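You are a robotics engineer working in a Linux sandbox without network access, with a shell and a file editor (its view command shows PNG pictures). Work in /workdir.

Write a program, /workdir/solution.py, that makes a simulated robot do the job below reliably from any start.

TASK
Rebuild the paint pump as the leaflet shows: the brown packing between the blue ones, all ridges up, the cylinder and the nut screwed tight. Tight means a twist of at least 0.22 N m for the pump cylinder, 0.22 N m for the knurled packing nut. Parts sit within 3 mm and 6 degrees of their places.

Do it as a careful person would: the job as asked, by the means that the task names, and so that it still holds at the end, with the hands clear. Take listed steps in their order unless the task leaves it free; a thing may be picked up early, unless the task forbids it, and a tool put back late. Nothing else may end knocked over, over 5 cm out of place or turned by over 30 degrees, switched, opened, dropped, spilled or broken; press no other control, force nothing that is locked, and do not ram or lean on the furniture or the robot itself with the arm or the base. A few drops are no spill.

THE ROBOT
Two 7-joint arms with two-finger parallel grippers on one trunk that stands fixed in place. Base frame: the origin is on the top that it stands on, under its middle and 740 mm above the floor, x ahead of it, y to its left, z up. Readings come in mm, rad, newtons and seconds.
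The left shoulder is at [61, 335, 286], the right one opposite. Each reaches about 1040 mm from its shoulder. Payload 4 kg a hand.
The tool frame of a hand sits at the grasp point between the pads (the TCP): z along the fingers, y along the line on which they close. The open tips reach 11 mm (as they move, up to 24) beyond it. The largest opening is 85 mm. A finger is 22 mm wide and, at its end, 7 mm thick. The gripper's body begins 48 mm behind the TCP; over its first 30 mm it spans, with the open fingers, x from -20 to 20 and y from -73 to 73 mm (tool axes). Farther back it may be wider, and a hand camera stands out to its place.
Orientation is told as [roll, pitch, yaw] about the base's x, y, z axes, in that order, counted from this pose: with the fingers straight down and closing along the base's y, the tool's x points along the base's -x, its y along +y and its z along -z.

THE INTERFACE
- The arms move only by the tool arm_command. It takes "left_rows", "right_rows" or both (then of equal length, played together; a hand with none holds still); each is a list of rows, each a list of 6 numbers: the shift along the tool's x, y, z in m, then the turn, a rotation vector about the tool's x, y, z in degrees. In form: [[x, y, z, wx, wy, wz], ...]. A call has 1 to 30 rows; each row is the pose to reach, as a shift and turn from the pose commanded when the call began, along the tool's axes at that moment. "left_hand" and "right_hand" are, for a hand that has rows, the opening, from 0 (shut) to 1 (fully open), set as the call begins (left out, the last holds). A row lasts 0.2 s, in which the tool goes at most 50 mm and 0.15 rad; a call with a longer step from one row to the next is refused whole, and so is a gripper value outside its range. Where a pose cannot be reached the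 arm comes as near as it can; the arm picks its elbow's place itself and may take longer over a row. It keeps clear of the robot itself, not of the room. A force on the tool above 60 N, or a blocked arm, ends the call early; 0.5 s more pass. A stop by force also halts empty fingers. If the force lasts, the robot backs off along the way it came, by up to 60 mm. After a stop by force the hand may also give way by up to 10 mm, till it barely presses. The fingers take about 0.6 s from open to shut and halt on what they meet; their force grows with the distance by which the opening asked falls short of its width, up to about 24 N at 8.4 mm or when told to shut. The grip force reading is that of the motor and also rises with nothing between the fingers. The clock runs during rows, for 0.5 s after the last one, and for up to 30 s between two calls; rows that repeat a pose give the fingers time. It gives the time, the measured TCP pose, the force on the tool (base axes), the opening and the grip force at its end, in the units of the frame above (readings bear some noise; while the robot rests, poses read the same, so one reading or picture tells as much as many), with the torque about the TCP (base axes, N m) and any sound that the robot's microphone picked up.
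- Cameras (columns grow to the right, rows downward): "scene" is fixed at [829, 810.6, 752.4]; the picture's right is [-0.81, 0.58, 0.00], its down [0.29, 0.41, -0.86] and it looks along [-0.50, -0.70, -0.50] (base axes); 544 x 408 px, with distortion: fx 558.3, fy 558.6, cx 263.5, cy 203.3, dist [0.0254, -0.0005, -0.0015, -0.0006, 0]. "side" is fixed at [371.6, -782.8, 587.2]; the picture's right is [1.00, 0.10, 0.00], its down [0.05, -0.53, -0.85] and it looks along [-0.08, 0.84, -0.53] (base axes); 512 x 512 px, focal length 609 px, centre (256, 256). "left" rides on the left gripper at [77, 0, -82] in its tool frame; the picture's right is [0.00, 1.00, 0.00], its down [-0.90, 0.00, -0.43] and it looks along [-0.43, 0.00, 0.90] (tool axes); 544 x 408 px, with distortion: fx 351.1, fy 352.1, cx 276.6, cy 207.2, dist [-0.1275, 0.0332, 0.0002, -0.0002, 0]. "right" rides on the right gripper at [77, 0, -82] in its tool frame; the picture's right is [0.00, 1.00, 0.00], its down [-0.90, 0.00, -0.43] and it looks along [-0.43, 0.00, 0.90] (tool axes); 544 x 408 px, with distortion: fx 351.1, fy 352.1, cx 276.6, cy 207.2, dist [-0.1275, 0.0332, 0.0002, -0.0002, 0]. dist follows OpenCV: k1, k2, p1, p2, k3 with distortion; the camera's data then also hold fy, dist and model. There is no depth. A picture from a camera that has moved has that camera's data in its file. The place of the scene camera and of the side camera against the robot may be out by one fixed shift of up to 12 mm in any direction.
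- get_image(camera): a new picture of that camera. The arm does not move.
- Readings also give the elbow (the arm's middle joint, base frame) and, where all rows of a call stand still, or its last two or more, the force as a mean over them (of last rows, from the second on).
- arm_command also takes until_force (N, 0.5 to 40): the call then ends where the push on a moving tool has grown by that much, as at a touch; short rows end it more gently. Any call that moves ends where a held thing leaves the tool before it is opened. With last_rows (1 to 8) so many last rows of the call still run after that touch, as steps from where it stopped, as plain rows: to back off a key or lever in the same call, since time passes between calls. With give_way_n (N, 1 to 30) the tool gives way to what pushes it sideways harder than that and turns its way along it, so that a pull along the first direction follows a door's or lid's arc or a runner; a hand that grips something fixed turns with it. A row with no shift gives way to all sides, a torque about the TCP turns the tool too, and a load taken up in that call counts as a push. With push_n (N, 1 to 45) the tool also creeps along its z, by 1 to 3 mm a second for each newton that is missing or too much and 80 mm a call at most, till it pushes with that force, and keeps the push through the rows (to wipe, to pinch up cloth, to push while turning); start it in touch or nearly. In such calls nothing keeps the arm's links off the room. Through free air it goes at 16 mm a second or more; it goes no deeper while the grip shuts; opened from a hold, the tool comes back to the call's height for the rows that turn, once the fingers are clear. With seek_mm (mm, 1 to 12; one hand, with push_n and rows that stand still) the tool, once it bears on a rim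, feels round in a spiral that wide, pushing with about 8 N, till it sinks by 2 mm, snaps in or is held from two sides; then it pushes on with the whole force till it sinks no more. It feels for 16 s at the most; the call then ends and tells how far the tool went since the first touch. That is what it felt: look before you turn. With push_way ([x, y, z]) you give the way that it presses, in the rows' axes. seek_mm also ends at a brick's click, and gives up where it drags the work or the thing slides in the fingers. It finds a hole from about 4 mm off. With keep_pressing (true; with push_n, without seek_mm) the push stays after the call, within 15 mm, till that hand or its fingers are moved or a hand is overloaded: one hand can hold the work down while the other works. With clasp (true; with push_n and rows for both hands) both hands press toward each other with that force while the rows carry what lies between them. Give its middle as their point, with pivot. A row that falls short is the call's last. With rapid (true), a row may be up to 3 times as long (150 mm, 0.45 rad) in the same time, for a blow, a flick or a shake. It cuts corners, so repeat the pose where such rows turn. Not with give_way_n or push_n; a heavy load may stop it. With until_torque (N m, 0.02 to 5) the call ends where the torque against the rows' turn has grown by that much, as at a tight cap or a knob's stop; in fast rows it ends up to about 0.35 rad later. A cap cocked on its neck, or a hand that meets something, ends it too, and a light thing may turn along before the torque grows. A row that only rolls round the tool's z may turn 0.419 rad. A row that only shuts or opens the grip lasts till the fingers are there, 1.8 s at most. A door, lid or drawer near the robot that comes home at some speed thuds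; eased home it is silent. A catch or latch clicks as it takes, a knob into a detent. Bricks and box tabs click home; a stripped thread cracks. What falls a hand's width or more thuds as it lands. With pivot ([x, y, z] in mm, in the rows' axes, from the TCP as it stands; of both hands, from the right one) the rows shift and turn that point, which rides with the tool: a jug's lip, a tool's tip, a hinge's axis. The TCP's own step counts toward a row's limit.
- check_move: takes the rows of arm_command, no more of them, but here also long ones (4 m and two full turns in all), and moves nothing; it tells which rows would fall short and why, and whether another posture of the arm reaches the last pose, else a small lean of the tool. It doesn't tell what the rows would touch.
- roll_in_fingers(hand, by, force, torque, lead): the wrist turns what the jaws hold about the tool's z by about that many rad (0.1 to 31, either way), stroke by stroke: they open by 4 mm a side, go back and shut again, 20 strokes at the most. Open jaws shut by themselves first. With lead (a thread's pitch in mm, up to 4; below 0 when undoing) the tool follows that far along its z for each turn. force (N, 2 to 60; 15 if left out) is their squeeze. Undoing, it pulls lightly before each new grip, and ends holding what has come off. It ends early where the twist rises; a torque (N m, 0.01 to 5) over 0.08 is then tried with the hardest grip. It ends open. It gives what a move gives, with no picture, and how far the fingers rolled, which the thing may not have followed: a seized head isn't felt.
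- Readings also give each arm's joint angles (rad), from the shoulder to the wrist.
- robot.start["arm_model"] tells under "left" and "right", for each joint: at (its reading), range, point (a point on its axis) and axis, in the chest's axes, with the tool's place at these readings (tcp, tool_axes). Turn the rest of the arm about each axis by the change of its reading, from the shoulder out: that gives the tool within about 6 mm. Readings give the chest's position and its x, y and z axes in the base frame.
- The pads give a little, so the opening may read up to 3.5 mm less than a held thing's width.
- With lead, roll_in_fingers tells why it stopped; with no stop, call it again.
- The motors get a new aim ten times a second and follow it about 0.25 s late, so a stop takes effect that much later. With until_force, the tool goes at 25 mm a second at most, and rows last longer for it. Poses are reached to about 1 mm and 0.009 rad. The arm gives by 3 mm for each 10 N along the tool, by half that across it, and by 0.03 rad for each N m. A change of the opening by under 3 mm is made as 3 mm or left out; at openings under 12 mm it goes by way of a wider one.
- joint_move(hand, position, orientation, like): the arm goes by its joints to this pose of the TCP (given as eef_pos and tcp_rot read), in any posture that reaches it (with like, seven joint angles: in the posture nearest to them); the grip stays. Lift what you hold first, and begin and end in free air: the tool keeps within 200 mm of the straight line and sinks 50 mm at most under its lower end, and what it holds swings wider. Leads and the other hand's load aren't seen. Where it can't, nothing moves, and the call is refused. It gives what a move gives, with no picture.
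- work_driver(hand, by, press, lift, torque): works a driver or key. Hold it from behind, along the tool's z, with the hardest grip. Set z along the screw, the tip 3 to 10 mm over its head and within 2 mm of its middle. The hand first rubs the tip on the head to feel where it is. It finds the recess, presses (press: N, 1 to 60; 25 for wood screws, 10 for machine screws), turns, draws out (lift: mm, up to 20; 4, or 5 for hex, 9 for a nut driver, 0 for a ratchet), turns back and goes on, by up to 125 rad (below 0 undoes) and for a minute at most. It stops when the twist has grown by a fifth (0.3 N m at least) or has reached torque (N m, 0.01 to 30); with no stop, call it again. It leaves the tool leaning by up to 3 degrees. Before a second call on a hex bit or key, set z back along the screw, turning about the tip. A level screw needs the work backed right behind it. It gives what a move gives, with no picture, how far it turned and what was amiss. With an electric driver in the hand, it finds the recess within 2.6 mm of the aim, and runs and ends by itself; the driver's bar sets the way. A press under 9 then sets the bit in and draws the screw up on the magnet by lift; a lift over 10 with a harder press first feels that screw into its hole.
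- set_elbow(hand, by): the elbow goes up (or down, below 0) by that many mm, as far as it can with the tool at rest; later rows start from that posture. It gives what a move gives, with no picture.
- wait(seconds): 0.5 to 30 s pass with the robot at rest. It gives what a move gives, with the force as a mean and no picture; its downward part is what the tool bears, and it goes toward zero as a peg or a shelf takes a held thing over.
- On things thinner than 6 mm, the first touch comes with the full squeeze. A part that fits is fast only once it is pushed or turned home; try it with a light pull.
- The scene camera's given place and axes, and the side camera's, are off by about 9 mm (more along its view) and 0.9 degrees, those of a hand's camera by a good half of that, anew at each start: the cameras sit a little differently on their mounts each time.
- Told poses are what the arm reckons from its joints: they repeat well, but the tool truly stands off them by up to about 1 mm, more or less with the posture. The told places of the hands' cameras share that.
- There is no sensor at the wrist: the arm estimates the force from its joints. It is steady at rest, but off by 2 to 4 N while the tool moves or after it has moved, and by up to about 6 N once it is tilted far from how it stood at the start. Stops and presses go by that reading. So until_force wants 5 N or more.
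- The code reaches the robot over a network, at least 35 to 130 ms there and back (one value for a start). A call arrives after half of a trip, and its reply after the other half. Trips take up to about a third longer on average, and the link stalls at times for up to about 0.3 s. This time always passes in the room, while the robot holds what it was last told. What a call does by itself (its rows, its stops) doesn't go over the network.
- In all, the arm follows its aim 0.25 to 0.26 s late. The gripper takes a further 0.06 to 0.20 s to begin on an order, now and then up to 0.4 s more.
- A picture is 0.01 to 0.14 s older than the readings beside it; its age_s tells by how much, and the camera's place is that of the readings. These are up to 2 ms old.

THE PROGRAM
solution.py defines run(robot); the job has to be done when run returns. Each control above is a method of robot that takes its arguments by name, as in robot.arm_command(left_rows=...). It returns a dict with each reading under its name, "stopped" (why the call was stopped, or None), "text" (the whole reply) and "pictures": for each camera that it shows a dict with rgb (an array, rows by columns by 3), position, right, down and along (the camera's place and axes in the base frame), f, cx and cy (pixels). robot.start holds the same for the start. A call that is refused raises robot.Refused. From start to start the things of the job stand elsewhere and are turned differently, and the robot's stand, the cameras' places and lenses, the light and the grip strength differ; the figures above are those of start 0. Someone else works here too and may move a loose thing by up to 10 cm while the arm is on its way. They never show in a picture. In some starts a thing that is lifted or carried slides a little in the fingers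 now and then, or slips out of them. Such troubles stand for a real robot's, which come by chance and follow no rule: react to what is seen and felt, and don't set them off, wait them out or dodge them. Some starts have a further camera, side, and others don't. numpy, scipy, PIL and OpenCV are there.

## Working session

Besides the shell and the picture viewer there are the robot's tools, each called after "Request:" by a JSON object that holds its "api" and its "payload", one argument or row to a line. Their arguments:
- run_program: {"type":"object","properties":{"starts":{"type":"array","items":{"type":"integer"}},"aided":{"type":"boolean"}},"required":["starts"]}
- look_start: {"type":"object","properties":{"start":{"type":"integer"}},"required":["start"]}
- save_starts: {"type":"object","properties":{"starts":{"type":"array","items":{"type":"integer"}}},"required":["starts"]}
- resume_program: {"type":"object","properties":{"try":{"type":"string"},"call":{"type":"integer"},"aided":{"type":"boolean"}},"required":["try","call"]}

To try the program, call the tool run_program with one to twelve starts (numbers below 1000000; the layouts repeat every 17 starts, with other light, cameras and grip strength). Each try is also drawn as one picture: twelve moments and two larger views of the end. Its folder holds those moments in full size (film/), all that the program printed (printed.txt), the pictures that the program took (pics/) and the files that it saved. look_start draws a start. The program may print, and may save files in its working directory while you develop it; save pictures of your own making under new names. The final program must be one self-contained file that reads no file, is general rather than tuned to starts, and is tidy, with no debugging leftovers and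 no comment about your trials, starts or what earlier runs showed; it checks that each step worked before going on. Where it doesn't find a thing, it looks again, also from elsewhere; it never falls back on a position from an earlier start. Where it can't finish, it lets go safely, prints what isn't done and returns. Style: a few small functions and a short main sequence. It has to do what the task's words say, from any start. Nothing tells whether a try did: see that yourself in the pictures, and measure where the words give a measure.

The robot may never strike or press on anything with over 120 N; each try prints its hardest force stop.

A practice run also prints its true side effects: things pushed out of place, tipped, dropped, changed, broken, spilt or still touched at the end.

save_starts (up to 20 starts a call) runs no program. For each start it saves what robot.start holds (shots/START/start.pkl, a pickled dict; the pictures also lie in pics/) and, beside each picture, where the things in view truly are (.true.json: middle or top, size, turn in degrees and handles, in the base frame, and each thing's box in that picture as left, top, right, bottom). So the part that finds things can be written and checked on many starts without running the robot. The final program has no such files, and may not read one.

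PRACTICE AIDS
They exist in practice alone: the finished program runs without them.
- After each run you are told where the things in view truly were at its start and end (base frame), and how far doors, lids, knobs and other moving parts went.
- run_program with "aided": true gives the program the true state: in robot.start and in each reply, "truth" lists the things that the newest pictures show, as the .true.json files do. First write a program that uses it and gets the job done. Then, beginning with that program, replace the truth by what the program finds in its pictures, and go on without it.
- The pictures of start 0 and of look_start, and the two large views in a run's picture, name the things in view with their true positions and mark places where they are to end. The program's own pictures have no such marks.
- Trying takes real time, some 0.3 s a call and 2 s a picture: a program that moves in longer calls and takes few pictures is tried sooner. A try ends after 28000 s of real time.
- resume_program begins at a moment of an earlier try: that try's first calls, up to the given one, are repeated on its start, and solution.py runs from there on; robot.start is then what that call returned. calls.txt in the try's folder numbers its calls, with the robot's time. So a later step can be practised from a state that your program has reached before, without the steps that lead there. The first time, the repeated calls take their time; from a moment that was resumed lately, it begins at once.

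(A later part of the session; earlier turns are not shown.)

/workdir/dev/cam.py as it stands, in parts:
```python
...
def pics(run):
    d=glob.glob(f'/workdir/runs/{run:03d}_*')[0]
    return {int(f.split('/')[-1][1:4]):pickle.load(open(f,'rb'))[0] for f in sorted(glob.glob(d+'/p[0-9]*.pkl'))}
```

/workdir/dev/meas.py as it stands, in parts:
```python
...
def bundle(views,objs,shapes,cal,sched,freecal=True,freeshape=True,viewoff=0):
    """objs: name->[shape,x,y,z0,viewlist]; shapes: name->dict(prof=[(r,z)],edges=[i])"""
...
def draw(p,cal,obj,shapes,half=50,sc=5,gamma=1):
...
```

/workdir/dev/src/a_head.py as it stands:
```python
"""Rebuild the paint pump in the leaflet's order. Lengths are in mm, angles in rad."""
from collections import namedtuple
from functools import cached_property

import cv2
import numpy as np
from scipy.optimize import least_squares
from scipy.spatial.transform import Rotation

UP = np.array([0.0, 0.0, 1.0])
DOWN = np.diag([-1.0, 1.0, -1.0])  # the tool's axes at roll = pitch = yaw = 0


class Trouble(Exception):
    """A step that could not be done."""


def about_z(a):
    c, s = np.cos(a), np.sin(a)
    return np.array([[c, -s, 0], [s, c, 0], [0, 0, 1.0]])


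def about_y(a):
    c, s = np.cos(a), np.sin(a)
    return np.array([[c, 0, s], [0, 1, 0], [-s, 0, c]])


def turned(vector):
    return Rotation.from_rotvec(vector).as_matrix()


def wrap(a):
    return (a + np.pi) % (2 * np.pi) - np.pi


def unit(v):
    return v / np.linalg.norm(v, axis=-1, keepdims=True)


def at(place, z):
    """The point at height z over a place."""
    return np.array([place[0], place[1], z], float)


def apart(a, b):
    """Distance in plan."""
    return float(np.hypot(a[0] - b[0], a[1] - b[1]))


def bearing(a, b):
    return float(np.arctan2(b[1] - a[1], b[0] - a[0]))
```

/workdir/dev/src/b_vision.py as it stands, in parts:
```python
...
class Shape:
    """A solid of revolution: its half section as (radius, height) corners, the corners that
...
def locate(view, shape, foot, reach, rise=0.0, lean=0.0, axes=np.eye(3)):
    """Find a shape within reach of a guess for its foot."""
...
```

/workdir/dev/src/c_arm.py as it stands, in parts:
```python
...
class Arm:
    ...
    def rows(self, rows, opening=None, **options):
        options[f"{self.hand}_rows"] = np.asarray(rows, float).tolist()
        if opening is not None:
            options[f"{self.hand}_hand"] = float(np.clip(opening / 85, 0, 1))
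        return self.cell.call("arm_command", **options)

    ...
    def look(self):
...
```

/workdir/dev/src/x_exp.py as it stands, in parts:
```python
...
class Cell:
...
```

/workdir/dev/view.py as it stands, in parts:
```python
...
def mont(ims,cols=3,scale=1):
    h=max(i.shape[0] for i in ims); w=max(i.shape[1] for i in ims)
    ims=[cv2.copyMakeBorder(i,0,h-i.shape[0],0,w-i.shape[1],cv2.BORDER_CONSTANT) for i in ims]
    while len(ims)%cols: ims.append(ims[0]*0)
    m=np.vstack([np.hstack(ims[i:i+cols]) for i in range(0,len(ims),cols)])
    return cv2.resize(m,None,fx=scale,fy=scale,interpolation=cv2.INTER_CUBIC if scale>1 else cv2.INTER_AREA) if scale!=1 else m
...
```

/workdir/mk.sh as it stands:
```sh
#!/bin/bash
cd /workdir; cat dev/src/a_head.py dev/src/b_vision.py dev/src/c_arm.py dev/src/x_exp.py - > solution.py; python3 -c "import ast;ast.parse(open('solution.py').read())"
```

```bash
cd /workdir && cat dev/cam.py dev/meas.py dev/m2.py dev/view.py; ls runs runs/007*; tail -n 60 solution.py
```

```text
import numpy as np,cv2,pickle
def axes(p): return np.array([p['right'],p['down'],p['along']],float)
def K(p): return np.array([[p['f'],0,p['cx']],[0,p.get('fy',p['f']),p['cy']],[0,0,1.]])
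def dist(p): return np.array(p.get('dist',np.zeros(5)),float)
def proj(p,P):
    c=(np.asarray(P,float).reshape(-1,3)-p['position'])@axes(p).T
    return cv2.projectPoints(c,np.zeros(3),np.zeros(3),K(p),dist(p))[0].reshape(-1,2)
def ray(p,uv):
    n=cv2.undistortPoints(np.asarray(uv,float).reshape(-1,1,2),K(p),dist(p)).reshape(-1,2)
    d=np.c_[n,np.ones(len(n))]@axes(p); return d/np.linalg.norm(d,axis=1,keepdims=True)
def onz(p,uv,z):
    d=ray(p,uv); return p['position']+d*((z-p['position'][2])/d[:,2])[:,None]
def start(s): return pickle.load(open(f'/workdir/shots/{s}/start.pkl','rb'))
def circle(c,r,n=48):
    a=np.linspace(0,2*np.pi,n+1); return np.array(c,float)+r*np.c_[np.cos(a),np.sin(a),0*a]
def crop(p,c,half,sc,curves=(),gamma=1):
    u,v=np.round(proj(p,c)[0]).astype(int) if len(c)==3 else c
    im=cv2.getRectSubPix(p['rgb'][:,:,::-1].copy(),(2*half+1,2*half+1),(float(u),float(v)))
    im=cv2.resize(im,None,fx=sc,fy=sc,interpolation=cv2.INTER_CUBIC)
    if gamma!=1: im=((im/255.)**gamma*255).astype(np.uint8)
    for cv_ in curves:
        col=(0,255,255)
        if isinstance(cv_,tuple): cv_,col=cv_
        q=(proj(p,cv_)-[u-half,v-half]+.5)*sc-.5
        cv2.polylines(im,[np.round(q*16).astype(np.int32)],False,col,1,cv2.LINE_AA,4)
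    return im
import glob
def pics(run):
    d=glob.glob(f'/workdir/runs/{run:03d}_*')[0]
    return {int(f.split('/')[-1][1:4]):pickle.load(open(f,'rb'))[0] for f in sorted(glob.glob(d+'/p[0-9]*.pkl'))}
from cam import *
from scipy.spatial.transform import Rotation as Ro
from scipy.optimize import least_squares
from scipy.ndimage import map_coordinates
np.set_printoptions(precision=2,suppress=True,linewidth=200)
def fix(p,x):
    q=dict(p); A=axes(p); q['position']=p['position']+x[:3]@A
    A2=Ro.from_rotvec(np.radians(x[3:6])).as_matrix().T@A
    q['right'],q['down'],q['along']=A2; return q
def solid(profile):
    m=np.zeros((2200,400),np.uint8)
    cv2.fillPoly(m,[np.round((np.array(profile)+[0,10])*10).astype(np.int32)],1)
    return cv2.erode(m,np.ones((3,3),np.uint8))
def visible(mask,P,c,cam):
    d=cam-P; d/=np.linalg.norm(d,axis=1,keepdims=True)
    t=np.r_[np.arange(.4,5,.3),np.arange(5,120,1.)]
    Q=P[:,None]+d[:,None]*t[:,None]-c
    r=np.hypot(Q[...,0],Q[...,1]); z=Q[...,2]
    return ~mask[np.clip(np.round((z+10)*10).astype(int),0,2199),np.clip(np.round(r*10).astype(int),0,399)].any(1)
def edgefind(p,P,T,w):
    uv=proj(p,P); t=proj(p,P+T*.1)-uv; n=np.c_[t[:,1],-t[:,0]]; n/=np.linalg.norm(n,axis=1,keepdims=True)
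    s=np.arange(-w-1,w+1.01,.25)
    if 'f32' not in p: p['f32']=cv2.GaussianBlur(p['rgb'].astype(np.float32),(0,0),.7)
    Q=(uv[:,None]+n[:,None]*s[:,None]).astype(np.float32)
    I=cv2.remap(p['f32'],Q[...,0],Q[...,1],cv2.INTER_CUBIC)
    g=np.linalg.norm(I[:,8:]-I[:,:-8],axis=2); s=s[4:-4]
    k=g.argmax(1); gm=g.max(1)
    ok=(k>0)&(k<len(s)-1)&(gm>12)&(uv>4).all(1)&(uv<[540,404]).all(1)
    k=np.clip(k,1,len(s)-2); i=np.arange(len(k)); a,b,c=g[i,k-1],g[i,k],g[i,k+1]
    off=s[k]+.25*.5*(a-c)/np.minimum(a-2*b+c,-1e-6)
    return uv+n*off[:,None],n,ok
ANG=np.linspace(0,2*np.pi,72,endpoint=False); U=np.c_[np.cos(ANG),np.sin(ANG),0*ANG]; TT=np.c_[-np.sin(ANG),np.cos(ANG),0*ANG]
def bundle(views,objs,shapes,cal,sched,freecal=True,freeshape=True,viewoff=0):
    """objs: name->[shape,x,y,z0,viewlist]; shapes: name->dict(prof=[(r,z)],edges=[i])"""
    on=list(objs); sn=sorted({o[0] for o in objs.values()})
    for w,fs in sched:
        obs=[]
        masks={s:solid(shapes[s]['prof']) for s in sn}
        for o in on:
            s,x,y,z0,vl=objs[o]
            for v in vl:
                p=fix(views[v],cal); c=np.array([x,y,z0])
                for e in shapes[s]['edges']:
                    r,z=shapes[s]['prof'][e]; P=c+U*r+[0,0,z]
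                    vis=visible(masks[s],P,c,p['position'])
                    uv,n,ok=edgefind(p,P,TT,w); ok&=vis; views[v]['f32']=p['f32']
                    if ok.sum()>3: obs.append((o,v,e,U[ok],uv[ok],n[ok]))
        keys=[(s,e) for s in sn for e in shapes[s]['edges']]
        x0=np.r_[cal,np.ravel([objs[o][1:3] for o in on]),np.ravel([shapes[s]['prof'][e] for s,e in keys])]
        def res(x):
            ps={v:fix(views[v],x[:6]) for v in {ob[1] for ob in obs}}; out=[]
            for o,v,e,u,uv,n in obs:
                i=6+2*on.index(o); j=6+2*len(on)+2*keys.index((objs[o][0],e))
                P=np.array([x[i],x[i+1],objs[o][3]+x[j+1]])+u*x[j]
                out.append(((proj(ps[v],P)-uv)*n).sum(1))
            wt=np.r_[np.full(6,.05 if freecal else 1e3),np.full(2*len(on),.05),np.full(2*len(keys),.3 if fs and freeshape else 1e3)]
            return np.r_[np.concatenate(out),(x-x0)*wt]
        r=least_squares(res,x0,loss='soft_l1',f_scale=.4,max_nfev=15); x=r.x; cal=x[:6]
        for i,o in enumerate(on): objs[o][1:3]=x[6+2*i:8+2*i]
        for j,(s,e) in enumerate(keys): shapes[s]['prof'][e]=tuple(x[6+2*len(on)+2*j:][:2])
        print(w,'med',np.median(np.abs(r.fun)).round(3),len(r.fun),'cal',cal)
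    for o in on: print(o,np.array(objs[o][1:4]))
    for s in sn: print(s,np.array([shapes[s]['prof'][e] for e in shapes[s]['edges']]).tolist().__repr__() if 0 else np.round([shapes[s]['prof'][e] for e in shapes[s]['edges']],2).tolist())
    return cal
def draw(p,cal,obj,shapes,half=50,sc=5,gamma=1):
    p=fix(p,cal); s=shapes[obj[0]]; c=np.array(obj[1:4],float); m=solid(s['prof'])
    zc=np.mean([s['prof'][e][1] for e in s['edges']])
    im=crop(p,c+[0,0,zc],half,sc,gamma=gamma); u,v=np.round(proj(p,c+[0,0,zc])[0]).astype(int)
    for e in s['edges']:
        r,z=s['prof'][e]; P=c+U*r+[0,0,z]; P=P[visible(m,P,c,p['position'])]
        if len(P):
            for q in (proj(p,P)-[u-half,v-half]+.5)*sc-.5: cv2.circle(im,tuple(np.round(q).astype(int).tolist()),1,(255,0,255),-1)
    return im
from meas import *; from view import mont
V={('a',k):v for k,v in pics(3).items()}; V.update({('b',k):v for k,v in pics(5).items()})
a=lambda *k:[('a',i) for i in k]; b=lambda *k:[('b',i) for i in k]
cal=np.load('/tmp/cal4.npy')
def tri(obs):
    A=np.zeros((3,3));bb=np.zeros(3)
    for v,(cu,cv),half,sc,(x,y) in obs:
        p=fix(V[v],cal); uv=np.array([cu-half+(x+.5)/sc-.5,cv-half+(y+.5)/sc-.5]); d=ray(p,uv)[0]; M=np.eye(3)-np.outer(d,d); A+=M; bb+=M@p['position']
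    return np.linalg.solve(A,bb)
top=tri([(('a',7),(236,138),70,4,(265,330)),(('b',1),(270,170),70,4,(830-564,318)),(('b',2),(284,160),70,4,(1408-1128,372)),(('b',3),(290,145),70,4,(276,975-564)),(('b',4),(254,155),70,4,(838-564,968-564))])
hole=tri([(('a',7),(236,138),70,4,(277,298)),(('b',1),(270,170),70,4,(846-564,283))])
print(top,hole)
zt=top[2]
shapes={'h':dict(prof=[(7,zt-30),(26,zt-30),(26,zt-16),(18.5,zt-16),(18.5,zt),(15,zt),(15,hole[2]),(7,hole[2])],edges=[2,4,5,7]),
'nut':dict(prof=[(20,0),(25,0),(25,19),(14,19),(14,26),(7.5,26),(7.5,16),(20,16)],edges=[1,2,3,4,5]),
'cyl':dict(prof=[(20,0),(24.5,0),(24.5,16),(19,20),(19,104),(15,104),(15,80),(11,80),(11,20),(20,20)],edges=[2,4,5])}
objs={'h':['h',top[0],top[1],0,a(1,7,8,9)+b(1,2,3,4)],'n':['nut',449.3,-383,.7,a(1,6,8,9)+b(7)],'c':['cyl',268.5,-99,.7,a(9)+b(2,3,4)]}
cal=bundle(V,objs,shapes,cal,[(4,1),(3,1),(2,1),(1.5,1),(1.5,1)],freecal=False)
cv2.imwrite('/tmp/m.png',mont([draw(V[v],cal,objs[o],shapes,65,3) for o in objs for v in objs[o][4]],5))
import pickle,cv2,numpy as np,sys,glob
def mont(ims,cols=3,scale=1):
    h=max(i.shape[0] for i in ims); w=max(i.shape[1] for i in ims)
    ims=[cv2.copyMakeBorder(i,0,h-i.shape[0],0,w-i.shape[1],cv2.BORDER_CONSTANT) for i in ims]
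    while len(ims)%cols: ims.append(ims[0]*0)
    m=np.vstack([np.hstack(ims[i:i+cols]) for i in range(0,len(ims),cols)])
    return cv2.resize(m,None,fx=scale,fy=scale,interpolation=cv2.INTER_CUBIC if scale>1 else cv2.INTER_AREA) if scale!=1 else m
if __name__=='__main__':
    fs=sorted(sum([glob.glob(a) for a in sys.argv[3:]],[]))
    ims=[]
    for f in fs:
        im=cv2.imread(f) if f.endswith('png') else pickle.load(open(f,'rb'))[0]['rgb'][:,:,::-1].copy()
        cv2.putText(im,f.split('/')[-1][:-4],(4,14),0,.5,(0,255,255),1); ims.append(im)
    cv2.imwrite('/tmp/m.png',mont(ims,int(sys.argv[1]),float(sys.argv[2])))
runs:
002_start4
003_start4
004_start4
005_start4
006_start4
007_start0

runs/007_start0:
calls.txt
film
film.png
p001_left_.pkl
p002_left_.pkl
p003_left_.pkl
p004_left_.pkl
p005_left_.pkl
p006_left_.pkl
p007_left_.pkl
p008_left_.pkl
p009_left_.pkl
p010_left_.pkl
p011_left_.pkl
p012_left_.pkl
p013_left_.pkl
p014_left_.pkl
p015_left_.pkl
p016_left_.pkl
p017_left_.pkl
p018_left_.pkl
p019_left_.pkl
p020_left_.pkl
p021_left_.pkl
p022_left_.pkl
p023_left_.pkl
p024_left_.pkl
p025_left_.pkl
p026_left_.pkl
pics
printed.txt
solution.py
                cv2.fillConvexPoly(view.free, cv2.convexHull(np.round(pixels).astype(np.int32)), 0)
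        view.free = cv2.erode(view.free, np.ones((5, 5), np.uint8))
        return view


import pickle, time
class Cell:
    def __init__(self, robot):
        self.robot, self.state, self.n, self.t0 = robot, robot.start, 0, time.time()
        self.arms = {h: Arm(self, h) for h in SHOULDER}
    def call(self, name, **k):
        self.state = r = getattr(self.robot, name)(**k)
        h = k.get('hand') or ('left' if 'left_rows' in k else 'right')
        extra = [l for l in r['text'].split('\n') if l.strip() and not l.startswith(('left_', 'right_', 'chest', 'clock', 'left joints allow', 'right joints allow'))]
        print(f"{time.time()-self.t0:5.0f} {r['clock']:6.1f} {name[:5]} {h[0]}", r[h+'_eef_pos'], r[h+'_tcp_rot'], 'w', r[h+'_gripper_width'], r[h+'_finger_force'], 'F', r[h+'_force'], 'T', r[h+'_ft_torque'], *extra)
        return r
    def picture(self, cam):
        r = self.robot.get_image(camera=cam); self.n += 1; self.truth = r.get('truth')
        pickle.dump((r['pictures'][cam], {k: v for k, v in r.items() if k != 'pictures'}, {k: v for k, v in self.state.items() if k != 'pictures'}, {h: a.mount for h, a in self.arms.items()}), open(f'p{self.n:03d}_{cam}_.pkl', 'wb'))
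        print('      picture', self.n, cam)
        return r['pictures'][cam]
def jm(arm, tcp, axes, sw=0.):
    q0 = arm.joints
    qs = [q for s in sw + np.array([0, .2, -.2, .4, -.4]) for f in ((1, 1), (-1, 1), (1, -1), (-1, -1)) if (q := posture(arm.hand, tcp, axes, s, f)) is not None]
    q = min(qs[:4], key=lambda q: np.abs(q - q0).sum())
    print('like', q.round(2))
    arm.cell.call('joint_move', hand=arm.hand, position=tcp.tolist(), orientation=Rotation.from_matrix(axes @ DOWN).as_euler('xyz').tolist(), like=q.tolist())
def aim(point, dist, axes, off=(0, 0)):
    along = unit(np.array([-.43 - .9 * off[1], off[0], .9 - .43 * off[1]]))
    return point - axes @ (along * dist + CAMERA)
def ring(r_in, r_out, h): return Shape([(r_in, 0), (r_out, 0), (r_out, h), (r_in, h)], [1, 2, 3])
HOUSING = Shape([(6.25, 10), (25.7, 10), (25.7, 37.3), (18, 38), (17.9, 54.2), (14.7, 53.3), (14.6, 38.5), (6.25, 38.5)], [2, 4, 5, 7])
def calibrate(arm, foot, side):
    views = []
    for dist, ds, off in ((300, 0, (0, 0)), (160, 0, (0, 0)), (170, .9, (.35, -.1)), (260, .9, (-.4, -.3)), (250, -.9, (.4, -.3)), (160, -.9, (-.3, -.1))):
        axes = hand_axes(side + ds)
        arm.move(aim(at(foot, 45), dist, axes, off), axes, step=45, hold=2)
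        v = arm.look()
        fx = locate(v, HOUSING, foot, 35 if not views else 15, rise=16 if len(views) < 2 else 4)
        v.seen = fx.foot; views.append(v)
        arm.mount, foot, res = solve_mount(views, HOUSING, foot if len(views) > 1 else at(fx.foot, 0), arm.mount)
        print('cal', fx.foot.round(2), round(fx.score, 2), arm.mount[:3].round(2), np.degrees(arm.mount[3:]).round(2), foot.round(2), round(res, 3))
    return foot
def run(robot):
    c=Cell(robot); L,R=c.arms['left'],c.arms['right']
    jm(R,np.array([330,-620,330.]),hand_axes(0.5))
    jm(L,np.array([200,-80,260.]),hand_axes(-.4))
    foot=calibrate(L,np.array([120,-91,0.]),-.4)
    L.move(np.array([230,-150,200.]),hand_axes(-.4),step=45)
    for P,d,s,lean in (([270,-180,20],280,-.4,0),([306,-144,22],150,-.4,0),([306,-144,22],170,0,.6),([294,-213,26],150,0,0),([294,-213,26],160,0,.5),([282,-282,25],170,0,0),([260,-200,20],230,0.5,0),([235,-157,21],160,0.8,0),([235,-157,21],190,0.8,.5),([240,-200,100],200,0,0),([217,-245,131],150,0,0),([217,-245,131],150,0,.5),([217,-245,131],150,1,-.2)):
        ax=hand_axes(s,lean); L.move(aim(np.array(P,float),d,ax),ax,step=45,hold=2); L.look()
    ax=hand_axes(-.4)
    L.move(np.array([300,-100,200.]),ax,step=45)
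    L.move(np.array([306,-144,80.]),ax,step=45)
    for w in (85,60,40,28,16,0,45):
        L.grip(w,6); L.look()
    for d in ([.3,0,0],[.3,0,0],[-.5,0,0],[0,.3,0],[0,.3,0],[0,-.5,0],[0,0,.3],[0,0,-.5],[1,0,0],[0,1,0]):
        p=L.tcp; L.move(p+d); print(d,(L.tcp-p).round(1))
    L.settle(np.array([300,-140,70.]),ax)
    c.call('wait',seconds=1); print(L.tcp)
```

```bash
cd /workdir && python3 dev/view.py 4 0.8 'runs/007_start0/p00[7-9]*pkl' 'runs/007_start0/p01*pkl' && cat runs/007_start0/printed.txt | cut -c1-220 | tail -n 50
```

```text
      picture 16 left
   92   52.5 arm_c l [204.5, -245.2, 184.4] [0.005, 0.002, 3.138] w 85.2 0.0 F [-0.1, 1.7, -1.9] T [-0.43, 0.2, 0.25]
      picture 17 left
   96   54.4 arm_c l [231.5, -244.4, 183.7] [-0.005, -0.501, -3.138] w 85.2 0.1 F [-0.4, 1.8, -1.2] T [-0.32, 0.17, 0.26]
      picture 18 left
  101   57.5 arm_c l [203.7, -264.1, 181.6] [-0.002, 0.199, -2.141] w 85.2 0.0 F [1.7, 0.4, 1.0] T [0.02, 0.41, 0.34]
      picture 19 left
  107   60.6 arm_c l [301.0, -99.8, 199.3] [0.004, 0.007, 2.742] w 85.2 0.0 F [0.3, 1.0, 0.7] T [0.06, 0.08, 0.23]
  109   62.0 arm_c l [305.6, -144.9, 79.3] [0.0, -0.002, 2.742] w 85.2 0.1 F [-1.6, 0.8, 0.4] T [-0.07, -0.08, 0.2]
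  111   63.8 arm_c l [305.8, -144.5, 79.5] [0.0, -0.002, 2.742] w 85.2 0.0 F [-1.3, 0.3, 0.6] T [-0.01, -0.01, 0.22]
      picture 20 left
  115   65.9 arm_c l [305.8, -144.5, 79.5] [0.0, -0.002, 2.742] w 60.4 0.0 F [-1.9, 0.3, 0.6] T [-0.01, -0.1, 0.22]
      picture 21 left
  119   68.2 arm_c l [305.8, -144.5, 79.4] [0.0, -0.002, 2.742] w 40.5 0.0 F [-1.8, 0.4, 0.6] T [-0.03, -0.07, 0.22]
      picture 22 left
  122   70.3 arm_c l [305.8, -144.5, 79.4] [0.0, -0.002, 2.742] w 28.4 0.2 F [-1.5, 0.2, 0.5] T [0.01, -0.05, 0.21]
      picture 23 left
  126   72.4 arm_c l [305.8, -144.5, 79.4] [0.0, -0.002, 2.742] w 16.3 0.0 F [-1.6, 0.3, 0.7] T [0.01, -0.05, 0.21]
      picture 24 left
  129   74.5 arm_c l [305.8, -144.5, 79.4] [0.0, -0.002, 2.742] w 0.0 18.2 F [-1.9, 0.5, 0.7] T [-0.03, -0.09, 0.21]
      picture 25 left
  133   76.8 arm_c l [305.8, -144.5, 79.4] [0.0, -0.002, 2.742] w 44.9 0.0 F [-1.6, 0.5, 0.7] T [-0.03, -0.05, 0.2]
      picture 26 left
  136   77.9 arm_c l [305.8, -144.5, 79.4] [0.0, -0.002, 2.742] w 44.9 0.1 F [-1.9, 0.3, 0.3] T [-0.01, -0.09, 0.21]
[0.3, 0, 0] [0. 0. 0.]
  137   78.8 arm_c l [305.8, -144.5, 79.4] [0.0, -0.002, 2.742] w 44.9 0.1 F [-1.6, 0.5, 0.7] T [-0.04, -0.08, 0.19]
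[0.3, 0, 0] [0. 0. 0.]
  139   79.8 arm_c l [305.8, -144.5, 79.4] [0.0, -0.002, 2.742] w 44.9 0.0 F [-1.6, 0.4, 0.8] T [-0.02, -0.06, 0.2]
[-0.5, 0, 0] [0. 0. 0.]
  140   80.8 arm_c l [305.8, -144.5, 79.4] [0.0, -0.002, 2.742] w 44.9 0.1 F [-1.7, 0.5, 0.7] T [-0.04, -0.07, 0.2]
[0, 0.3, 0] [0. 0. 0.]
  142   81.8 arm_c l [306.5, -143.6, 79.4] [0.0, -0.002, 2.742] w 44.9 0.0 F [-0.1, 1.2, 0.7] T [-0.1, 0.3, 0.29]
[0, 0.3, 0] [0.7 0.9 0. ]
  144   82.8 arm_c l [305.8, -144.5, 79.5] [0.0, -0.002, 2.742] w 44.9 0.1 F [0.2, 2.0, -0.4] T [-0.14, 0.29, 0.2]
[0, -0.5, 0] [-0.7 -0.9  0.1]
  145   83.8 arm_c l [305.8, -144.5, 79.5] [0.0, -0.002, 2.742] w 44.9 0.0 F [0.1, 2.2, -0.1] T [-0.16, 0.29, 0.19]
[0, 0, 0.3] [0. 0. 0.]
  147   84.8 arm_c l [305.8, -144.5, 79.5] [0.0, -0.002, 2.742] w 44.9 0.1 F [0.3, 2.0, -0.4] T [-0.13, 0.32, 0.19]
[0, 0, -0.5] [0. 0. 0.]
  148   85.8 arm_c l [306.7, -143.8, 79.4] [0.0, -0.002, 2.742] w 44.9 0.1 F [-0.2, 1.5, 0.1] T [-0.19, 0.23, 0.1]
[1, 0, 0] [ 0.9  0.7 -0.1]
  149   86.8 arm_c l [307.1, -142.9, 79.4] [0.0, -0.002, 2.742] w 44.9 0.0 F [-0.1, 1.6, 0.0] T [-0.29, 0.19, 0.14]
[0, 1, 0] [0.4 0.9 0. ]
  150   87.8 arm_c l [299.7, -139.5, 70.1] [0.0, -0.002, 2.742] w 44.9 0.1 F [-0.5, 0.1, -0.2] T [0.14, -0.1, 0.19]
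  151   88.8 arm_c l [300.1, -141.2, 70.0] [0.0, -0.002, 2.742] w 44.9 0.0 F [1.0, 0.6, 0.3] T [0.08, 0.22, 0.3]
  152   89.8 arm_c l [299.9, -139.6, 70.1] [0.0, -0.002, 2.742] w 44.9 0.0 F [0.5, 1.2, 0.4] T [-0.14, 0.16, 0.15]
  153   90.8 arm_c l [299.9, -139.7, 70.0] [0.0, -0.002, 2.742] w 44.9 0.0 F [0.7, 1.0, 0.1] T [-0.12, 0.19, 0.16]
  155   91.8 arm_c l [300.4, -140.0, 69.6] [0.002, 0.003, 2.737] w 44.9 0.1 F [-0.6, 1.1, -0.6] T [-0.16, 0.19, 0.14]
  156   93.4 wait r [330.3, -620.2, 329.6] [0.0, 0.006, -2.637] w 85.2 0.1 F [0.6, 0.4, 0.3] T [0.12, 0.41, 0.03]
[ 300.1 -139.9   69.5]
```

View /tmp/m.png

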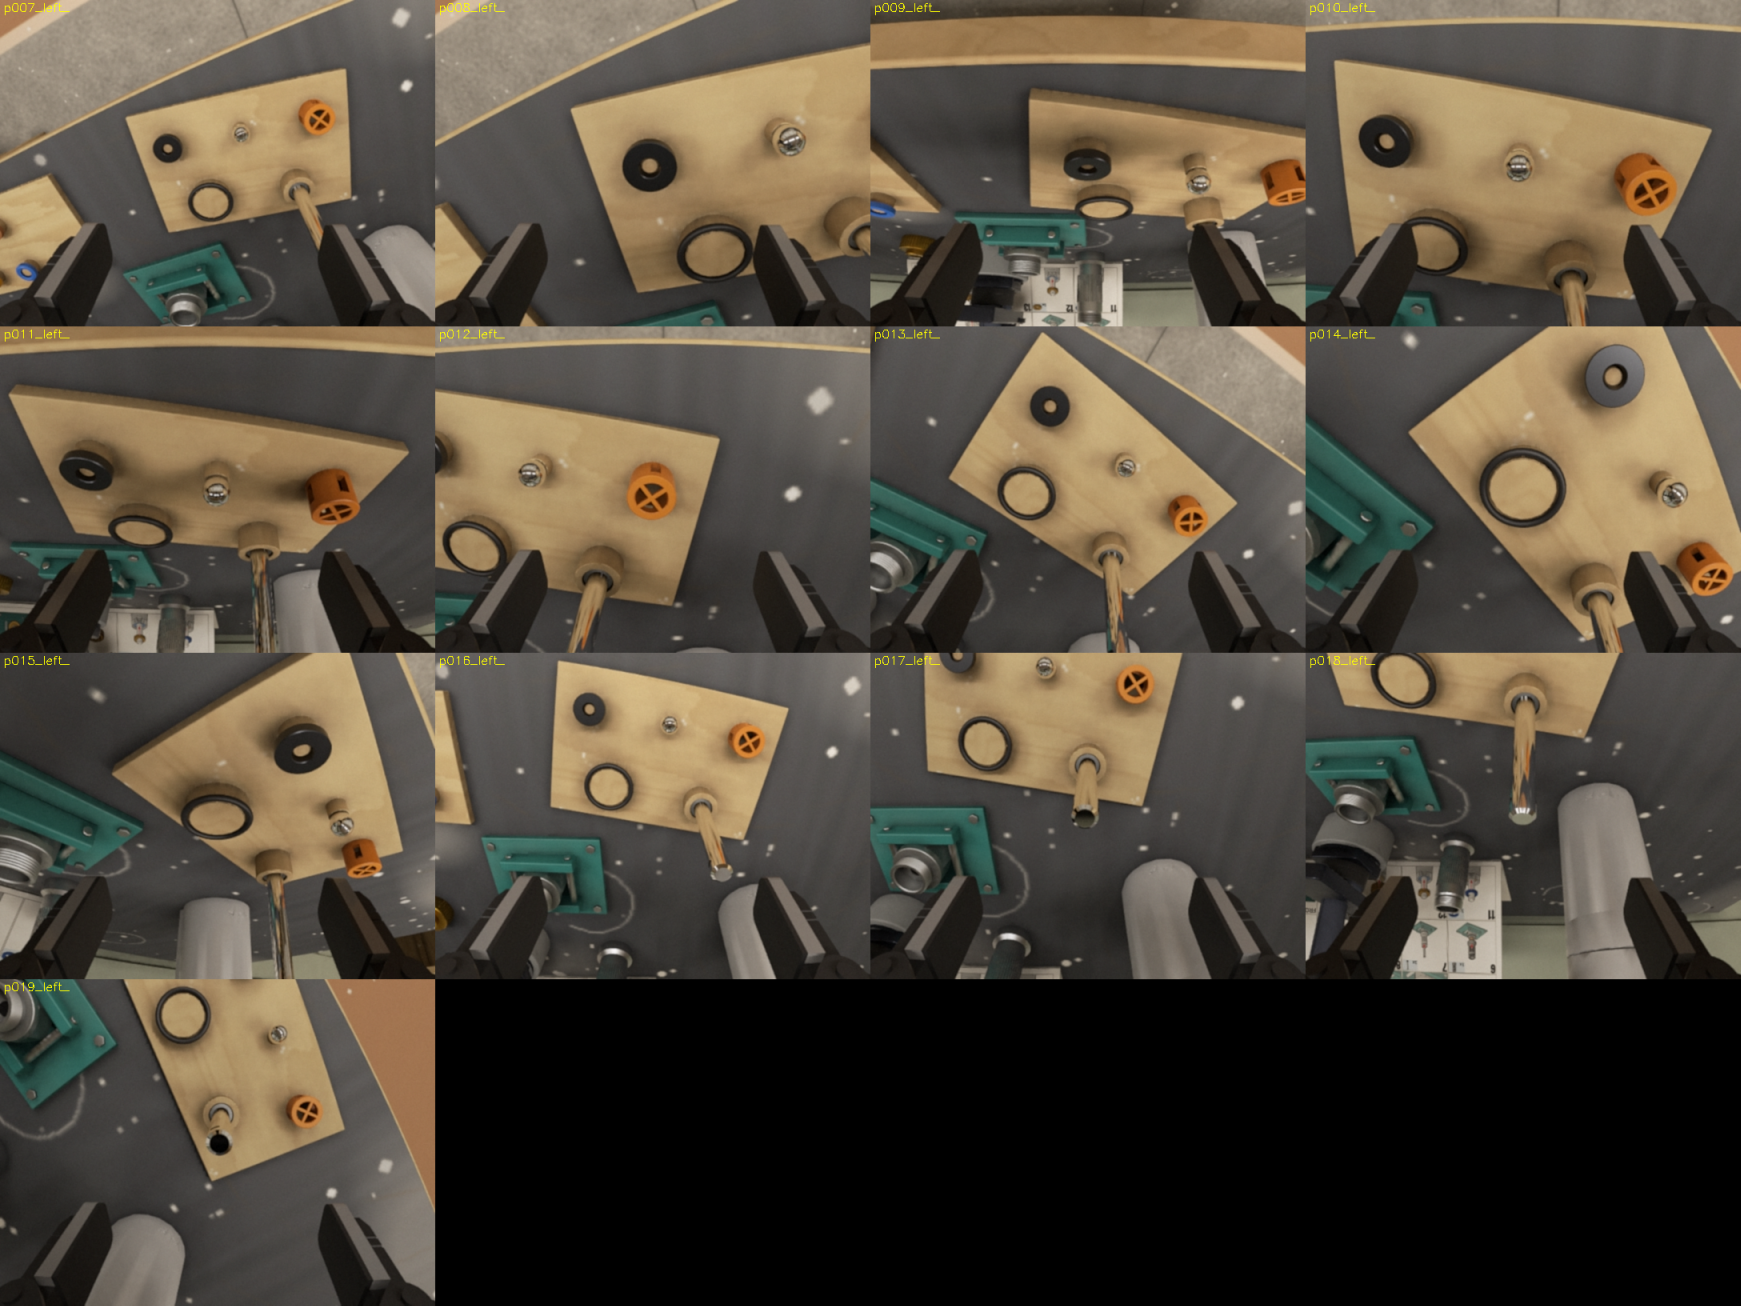

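View /workdir/start0/pics/000_scene.png

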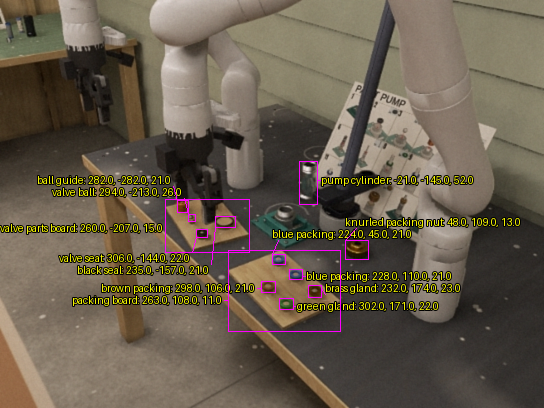

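```bash
cd /workdir/dev && cat > m3.py <<'E'
from meas import *; from view import mont
V=pics(7)
cal=np.array([3.31,-1.01,5.59,-.15,-.30,-.21])
shapes={'seat':dict(prof=[(5,0),(13.9,0),(13.9,6),(5,6)],edges=[1,2,3]),
'guide':dict(prof=[(10,0),(13.9,0),(13.9,23),(10.5,23),(10.5,20)],edges=[1,2,3]),
'sock':dict(prof=[(0,0),(17,0),(17,20),(11,20),(11,14),(0,14)],edges=[2,3]),
'h':dict(prof=[(6.25, 10), (25.7, 10), (25.7, 37.3), (18, 38), (17.9, 54.2), (14.7, 53.3), (14.6, 38.5), (6.25, 38.5)],edges=[2,4,5,7])}
objs={'h':['h',116.3,-70,0,[1,2,3,4,5,6]],'s':['seat',306,-144,19,[7,8,9,10,11,13,14,15,16]],'g':['guide',282,-282,9,[7,10,11,12,13,14,15,16,17,19]],'k':['sock',217,-245,9,[7,10,11,12,13,14,15,16,17,18,19]]}
cv2.imwrite('/tmp/m0.png',mont([draw(V[v],cal,objs[o],shapes,45,4) for o in 'sgk' for v in objs[o][4][:8]],6))
cal=bundle(V,objs,shapes,cal,[(4,1),(3,1),(2,1),(1.5,1),(1.5,1)],freecal=True)
np.save('/tmp/cal7.npy',cal)
cv2.imwrite('/tmp/m.png',mont([draw(V[v],cal,objs[o],shapes,40,4) for o in 'sgk' for v in objs[o][4][:8]],6))
E
python3 m3.py
```

```text
4 med 0.388 5382 cal [ 2.99 -1.25  6.11 -0.17 -0.21 -0.24]
3 med 0.312 5771 cal [ 2.99 -1.07  6.26 -0.13 -0.23 -0.23]
2 med 0.284 5624 cal [ 2.98 -1.05  6.34 -0.11 -0.22 -0.23]
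1.5 med 0.265 5461 cal [ 2.94 -1.04  6.41 -0.1  -0.21 -0.23]
1.5 med 0.263 5478 cal [ 2.91 -1.04  6.44 -0.1  -0.21 -0.23]
h [116.14 -69.79   0.  ]
s [ 307.68 -143.91   19.  ]
g [ 283.35 -281.59    9.  ]
k [ 218.7  -244.71    9.  ]
guide [[13.64, 0.03], [13.81, 22.28], [9.15, 22.28]]
h [[25.76, 36.47], [17.92, 53.78], [15.4, 53.84], [6.28, 37.8]]
seat [[13.54, -0.44], [13.83, 4.98], [4.75, 5.27]]
sock [[16.01, 19.19], [10.8, 19.6]]
```

View /tmp/m.png

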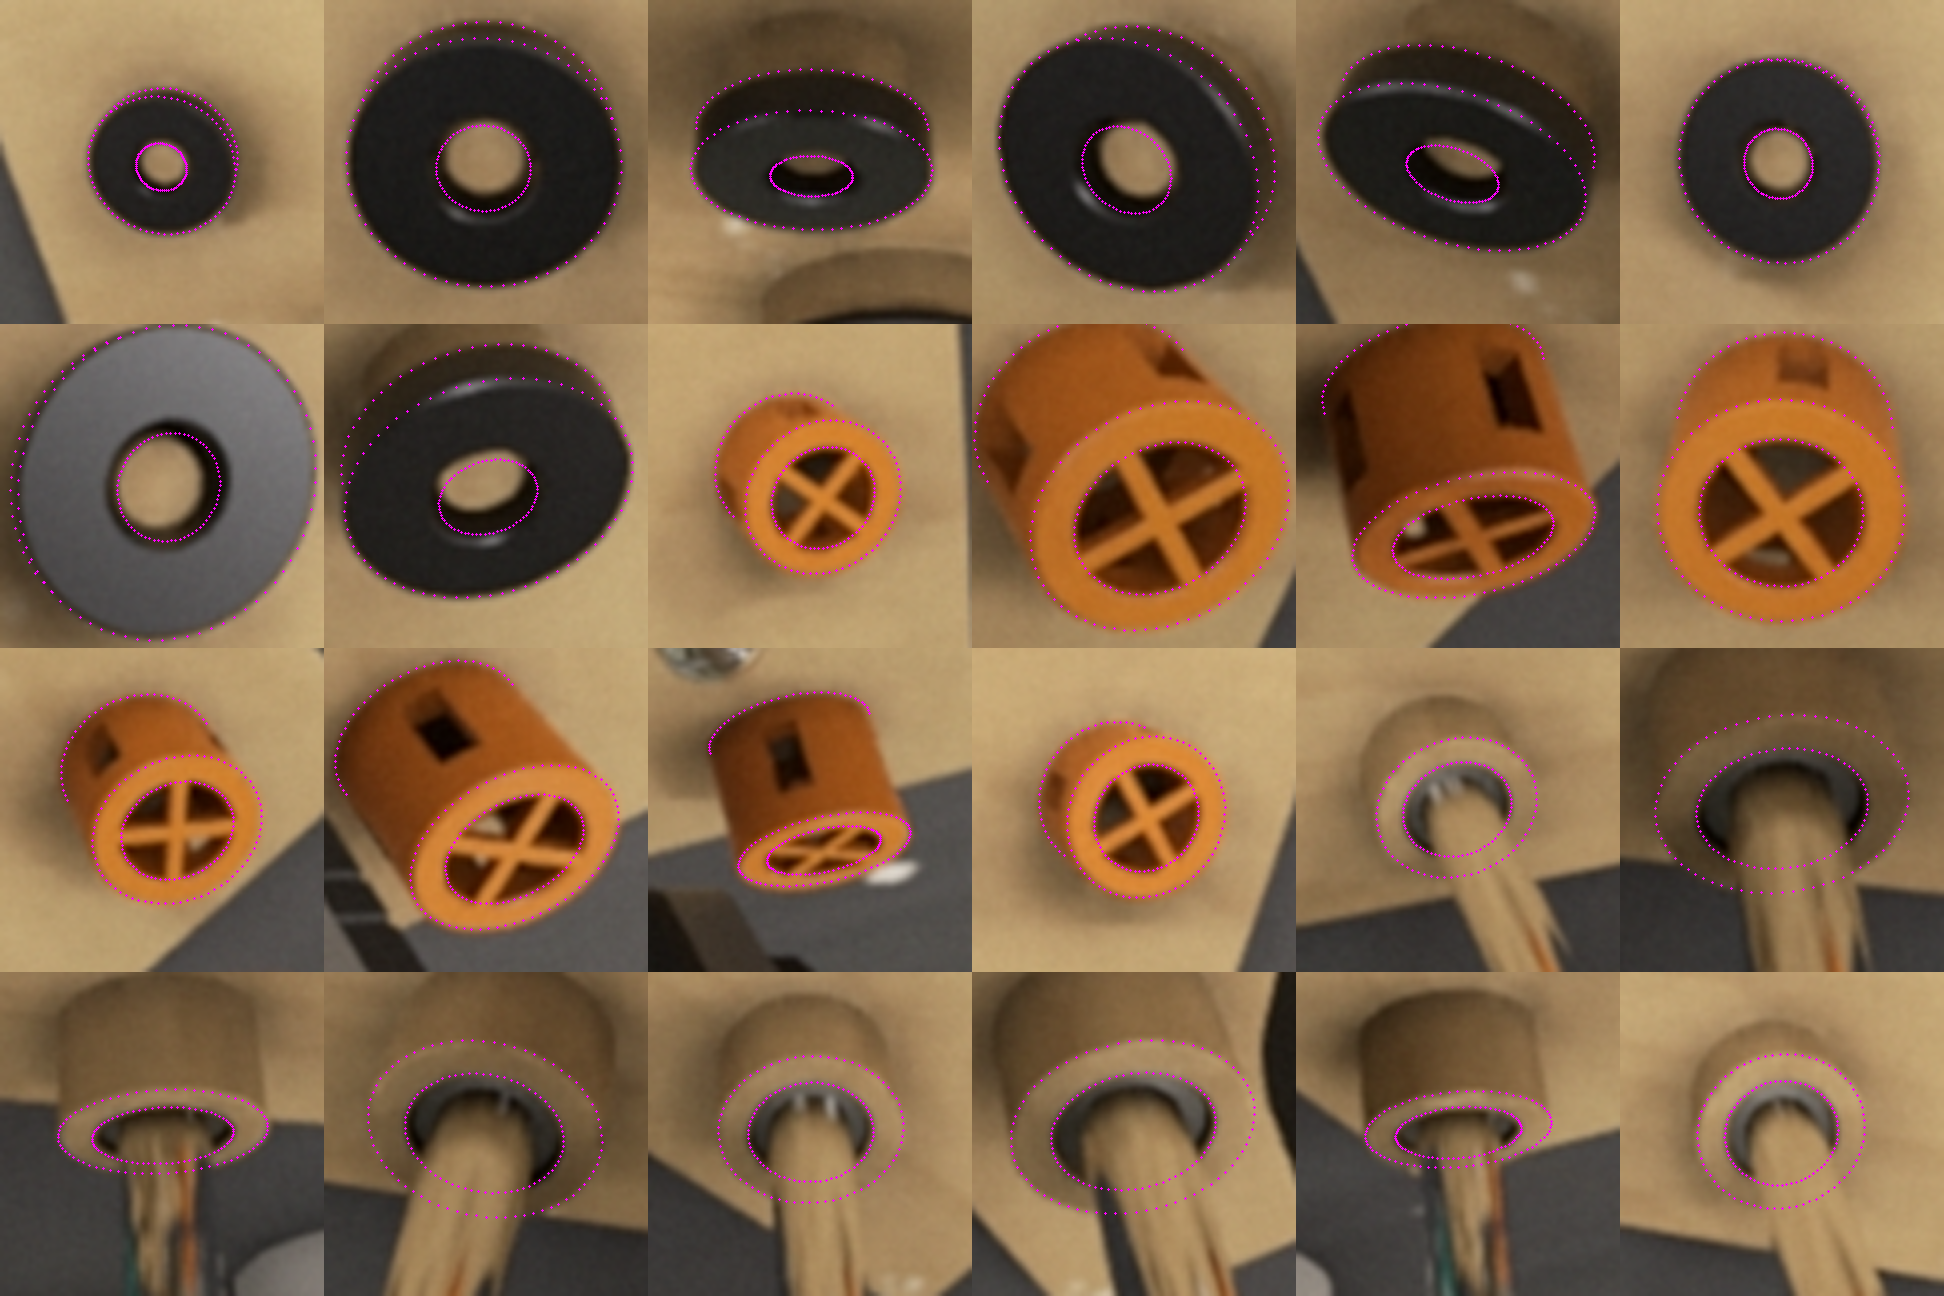

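```bash
cd /workdir && cat runs/007_start0/calls.txt | cut -c1-150 | sed -n 38,70p; ./mk.sh <<'E'
def run(robot):
    c=Cell(robot); L,R=c.arms['left'],c.arms['right']
    SEAT=Shape([(5,0),(13.85,0),(13.85,6),(5,6)],[1,2])
    L.mount=np.r_[2.91,-1.04,6.44,np.radians([-.1,-.21,-.23])]
    ax=L.axes
    cmd=np.zeros(3)
    for d in ([0,0,0],[.3,0,0],[.3,0,0],[.3,0,0],[.3,0,0],[-.3,0,0],[-.3,0,0],[-.3,0,0],[-.3,0,0],[0,.3,0],[0,.3,0],[0,.3,0],[0,.3,0],[0,-.3,0],[0,-.3,0],[0,-.3,0],[0,-.3,0],[0,0,.3],[0,0,.3],[0,0,-.3],[0,0,-.3],[5,0,0],[-5,0,0],[0,5,0],[0,-5,0],[0,0,10],[0,0,-10]):
        cmd=cmd+d
        L.rows([np.r_[np.array(d)@ax/1000,0,0,0]]*2)
        v=L.look(); fx=locate(v,SEAT,np.array([307.7,-143.9,18.3]),4)
        print('RES cmd',cmd.round(1),'tcp',(L.tcp-[305.8,-144.5,79.4]).round(1),'cam',(v.told[0]).round(2),'rel',(v.told[0]-fx.foot).round(2),L.joints)
E
```

```text
38 54.4 s arm_command
39 54.5 s get_image
40 57.5 s arm_command
41 57.6 s get_image
42 60.6 s arm_command
43 62.0 s arm_command
44 63.8 s arm_command
45 63.9 s get_image
46 65.9 s arm_command
47 66.0 s get_image
48 68.2 s arm_command
49 68.3 s get_image
50 70.3 s arm_command
51 70.4 s get_image
52 72.4 s arm_command
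53 72.5 s get_image
54 74.5 s arm_command
55 74.6 s get_image
56 76.8 s arm_command
57 76.9 s get_image
58 77.9 s arm_command
59 78.8 s arm_command
60 79.8 s arm_command
61 80.8 s arm_command
62 81.8 s arm_command
63 82.8 s arm_command
64 83.8 s arm_command
65 84.8 s arm_command
66 85.8 s arm_command
67 86.8 s arm_command
68 87.8 s arm_command
69 88.8 s arm_command
70 89.8 s arm_command
```

Request:
{"api": "resume_program", "payload": {
  "try": "007_start0",
  "call": 56
}}

```text
start 0: the program ran to its end; ended at 107 s after 54 calls; force stops 0; side effects: none; picture: runs/008_start0/film.png
truly, at the start (base frame, mm): valve seat middle [306.0, -144.0, 22.0], turned 80.0 degrees; valve ball middle [294.0, -213.0, 26.0], turned 80.0 degrees; ball guide middle [282.0, -282.0, 21.0], turned 80.0 degrees; black seal middle [235.0, -157.0, 21.0], turned 80.0 degrees; piston rod middle [217.0, -245.0, 70.0], turned 80.0 degrees; green gland middle [302.0, 171.0, 22.0], turned 87.0 degrees; blue packing middle [224.0, 45.0, 21.0], turned 87.0 degrees; brown packing middle [298.0, 106.0, 21.0], turned 87.0 degrees; blue packing middle [228.0, 110.0, 21.0], turned 87.0 degrees; brass gland middle [232.0, 174.0, 23.0], turned 87.0 degrees; pump cylinder middle [-21.0, -145.0, 52.0], turned 69.0 degrees; knurled packing nut middle [48.0, 109.0, 13.0], turned 65.0 degrees; packing board middle [263.0, 108.0, 11.0], turned 87.0 degrees; valve parts board middle [260.0, -207.0, 15.0], turned 80.0 degrees
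truly, at the end (base frame, mm): valve seat middle [306.0, -144.0, 22.0], turned 80.0 degrees; valve ball middle [294.0, -213.0, 26.0], turned 80.0 degrees; ball guide middle [282.0, -282.0, 21.0], turned 80.0 degrees; black seal middle [235.0, -157.0, 21.0], turned 80.0 degrees; piston rod middle [217.0, -245.0, 70.0], turned 80.0 degrees; green gland middle [302.0, 171.0, 22.0], turned 87.0 degrees; blue packing middle [224.0, 45.0, 21.0], turned 87.0 degrees; brown packing middle [298.0, 106.0, 21.0], turned 87.0 degrees; blue packing middle [228.0, 110.0, 21.0], turned 87.0 degrees; brass gland middle [232.0, 174.0, 23.0], turned 87.0 degrees; pump cylinder middle [-21.0, -145.0, 52.0], turned 69.0 degrees; knurled packing nut middle [48.0, 109.0, 13.0], turned 65.0 degrees; valve parts board middle [260.0, -207.0, 15.0], turned 80.0 degrees; packing board middle [263.0, 108.0, 11.0], turned 87.0 degrees
2.742] w 44.9 0.0 F [0.6, 0.2, 0.4] T [0.19, 0.16, 0.06]
      picture 19 left
RES cmd [-0.  -0.   0.6] tcp [-0.2  0.6  1.1] cam [ 377.  -174.1  162. ] rel [ 69.87 -30.49 143.7 ] [ 0.909  0.794 -0.312  1.485  0.279  0.908 -0.909]
   50   99.4 arm_c l [305.6, -143.9, 80.4] [0.0, -0.002, 2.742] w 44.9 0.0 F [0.5, 0.0, 0.6] T [0.21, 0.15, 0.06]
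      picture 20 left
RES cmd [-0.  -0.   0.3] tcp [-0.2  0.6  1. ] cam [ 377.  -174.1  161.9] rel [ 69.82 -30.48 143.6 ] [ 0.909  0.794 -0.312  1.485  0.279  0.908 -0.909]
   53  100.5 arm_c l [305.4, -144.0, 79.1] [0.0, -0.002, 2.742] w 44.9 0.0 F [-1.0, 0.9, 0.6] T [-0.01, -0.18, 0.07]
      picture 21 left
RES cmd [-0. -0.  0.] tcp [-0.4  0.5 -0.3] cam [ 377.  -173.9  160.7] rel [ 69.8  -30.38 142.4 ] [ 0.909  0.796 -0.312  1.487  0.281  0.904 -0.909]
   56  101.7 arm_c l [310.7, -144.6, 79.5] [0.0, -0.002, 2.742] w 44.9 0.1 F [0.1, 1.0, 0.9] T [0.0, 0.1, 0.24]
      picture 22 left
RES cmd [ 5. -0.  0.] tcp [ 4.9 -0.1  0.1] cam [ 382.1 -174.6  161.2] rel [ 75.14 -30.89 142.9 ] [ 0.902  0.799 -0.312  1.475  0.279  0.911 -0.899]
   58  102.8 arm_c l [305.8, -144.0, 79.9] [0.0, -0.002, 2.742] w 44.9 0.0 F [0.3, 1.3, 0.3] T [-0.12, 0.27, 0.16]
      picture 23 left
RES cmd [ 0. -0.  0.] tcp [0.  0.5 0.5] cam [ 377.1 -173.9  161.7] rel [ 70.04 -30.4  143.4 ] [ 0.909  0.794 -0.311  1.485  0.279  0.906 -0.908]
   60  103.9 arm_c l [305.8, -138.7, 80.2] [0.0, -0.002, 2.742] w 44.9 0.0 F [-0.8, 1.0, -1.0] T [-0.06, -0.01, 0.08]
      picture 24 left
RES cmd [0. 5. 0.] tcp [0.  5.8 0.8] cam [ 377.  -169.1  161.7] rel [ 70.06 -25.38 143.4 ] [ 0.902  0.785 -0.312  1.504  0.279  0.897 -0.906]
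   63  105.1 arm_c l [305.9, -144.2, 80.1] [0.0, -0.002, 2.742] w 44.9 0.1 F [0.4, 1.9, -0.1] T [-0.32, 0.15, 0.14]
      picture 25 left
RES cmd [0. 0. 0.] tcp [0.1 0.3 0.7] cam [ 377.3 -174.   161.4] rel [ 70.12 -30.51 143.1 ] [ 0.909  0.794 -0.311  1.485  0.279  0.906 -0.908]
   66  106.2 arm_c l [305.9, -144.4, 90.1] [0.0, -0.002, 2.742] w 44.9 0.1 F [-1.1, 0.9, -1.1] T [-0.19, 0.11, 0.26]
      picture 26 left
RES cmd [ 0.  0. 10.] tcp [ 0.1  0.1 10.7] cam [ 377.3 -174.   171.7] rel [ 70.11 -30.59 153.4 ] [ 0.908  0.78  -0.314  1.477  0.272  0.929 -0.902]
   68  107.3 arm_c l [305.1, -143.9, 79.4] [0.0, -0.002, 2.742] w 44.9 0.0 F [-0.5, -0.6, 1.4] T [0.09, 0.16, 0.13]
      picture 27 left
RES cmd [0. 0. 0.] tcp [-0.7  0.6  0. ] cam [ 376.6 -173.9  160.9] rel [ 69.36 -30.37 142.6 ] [ 0.913  0.794 -0.309  1.487  0.278  0.904 -0.908]
```

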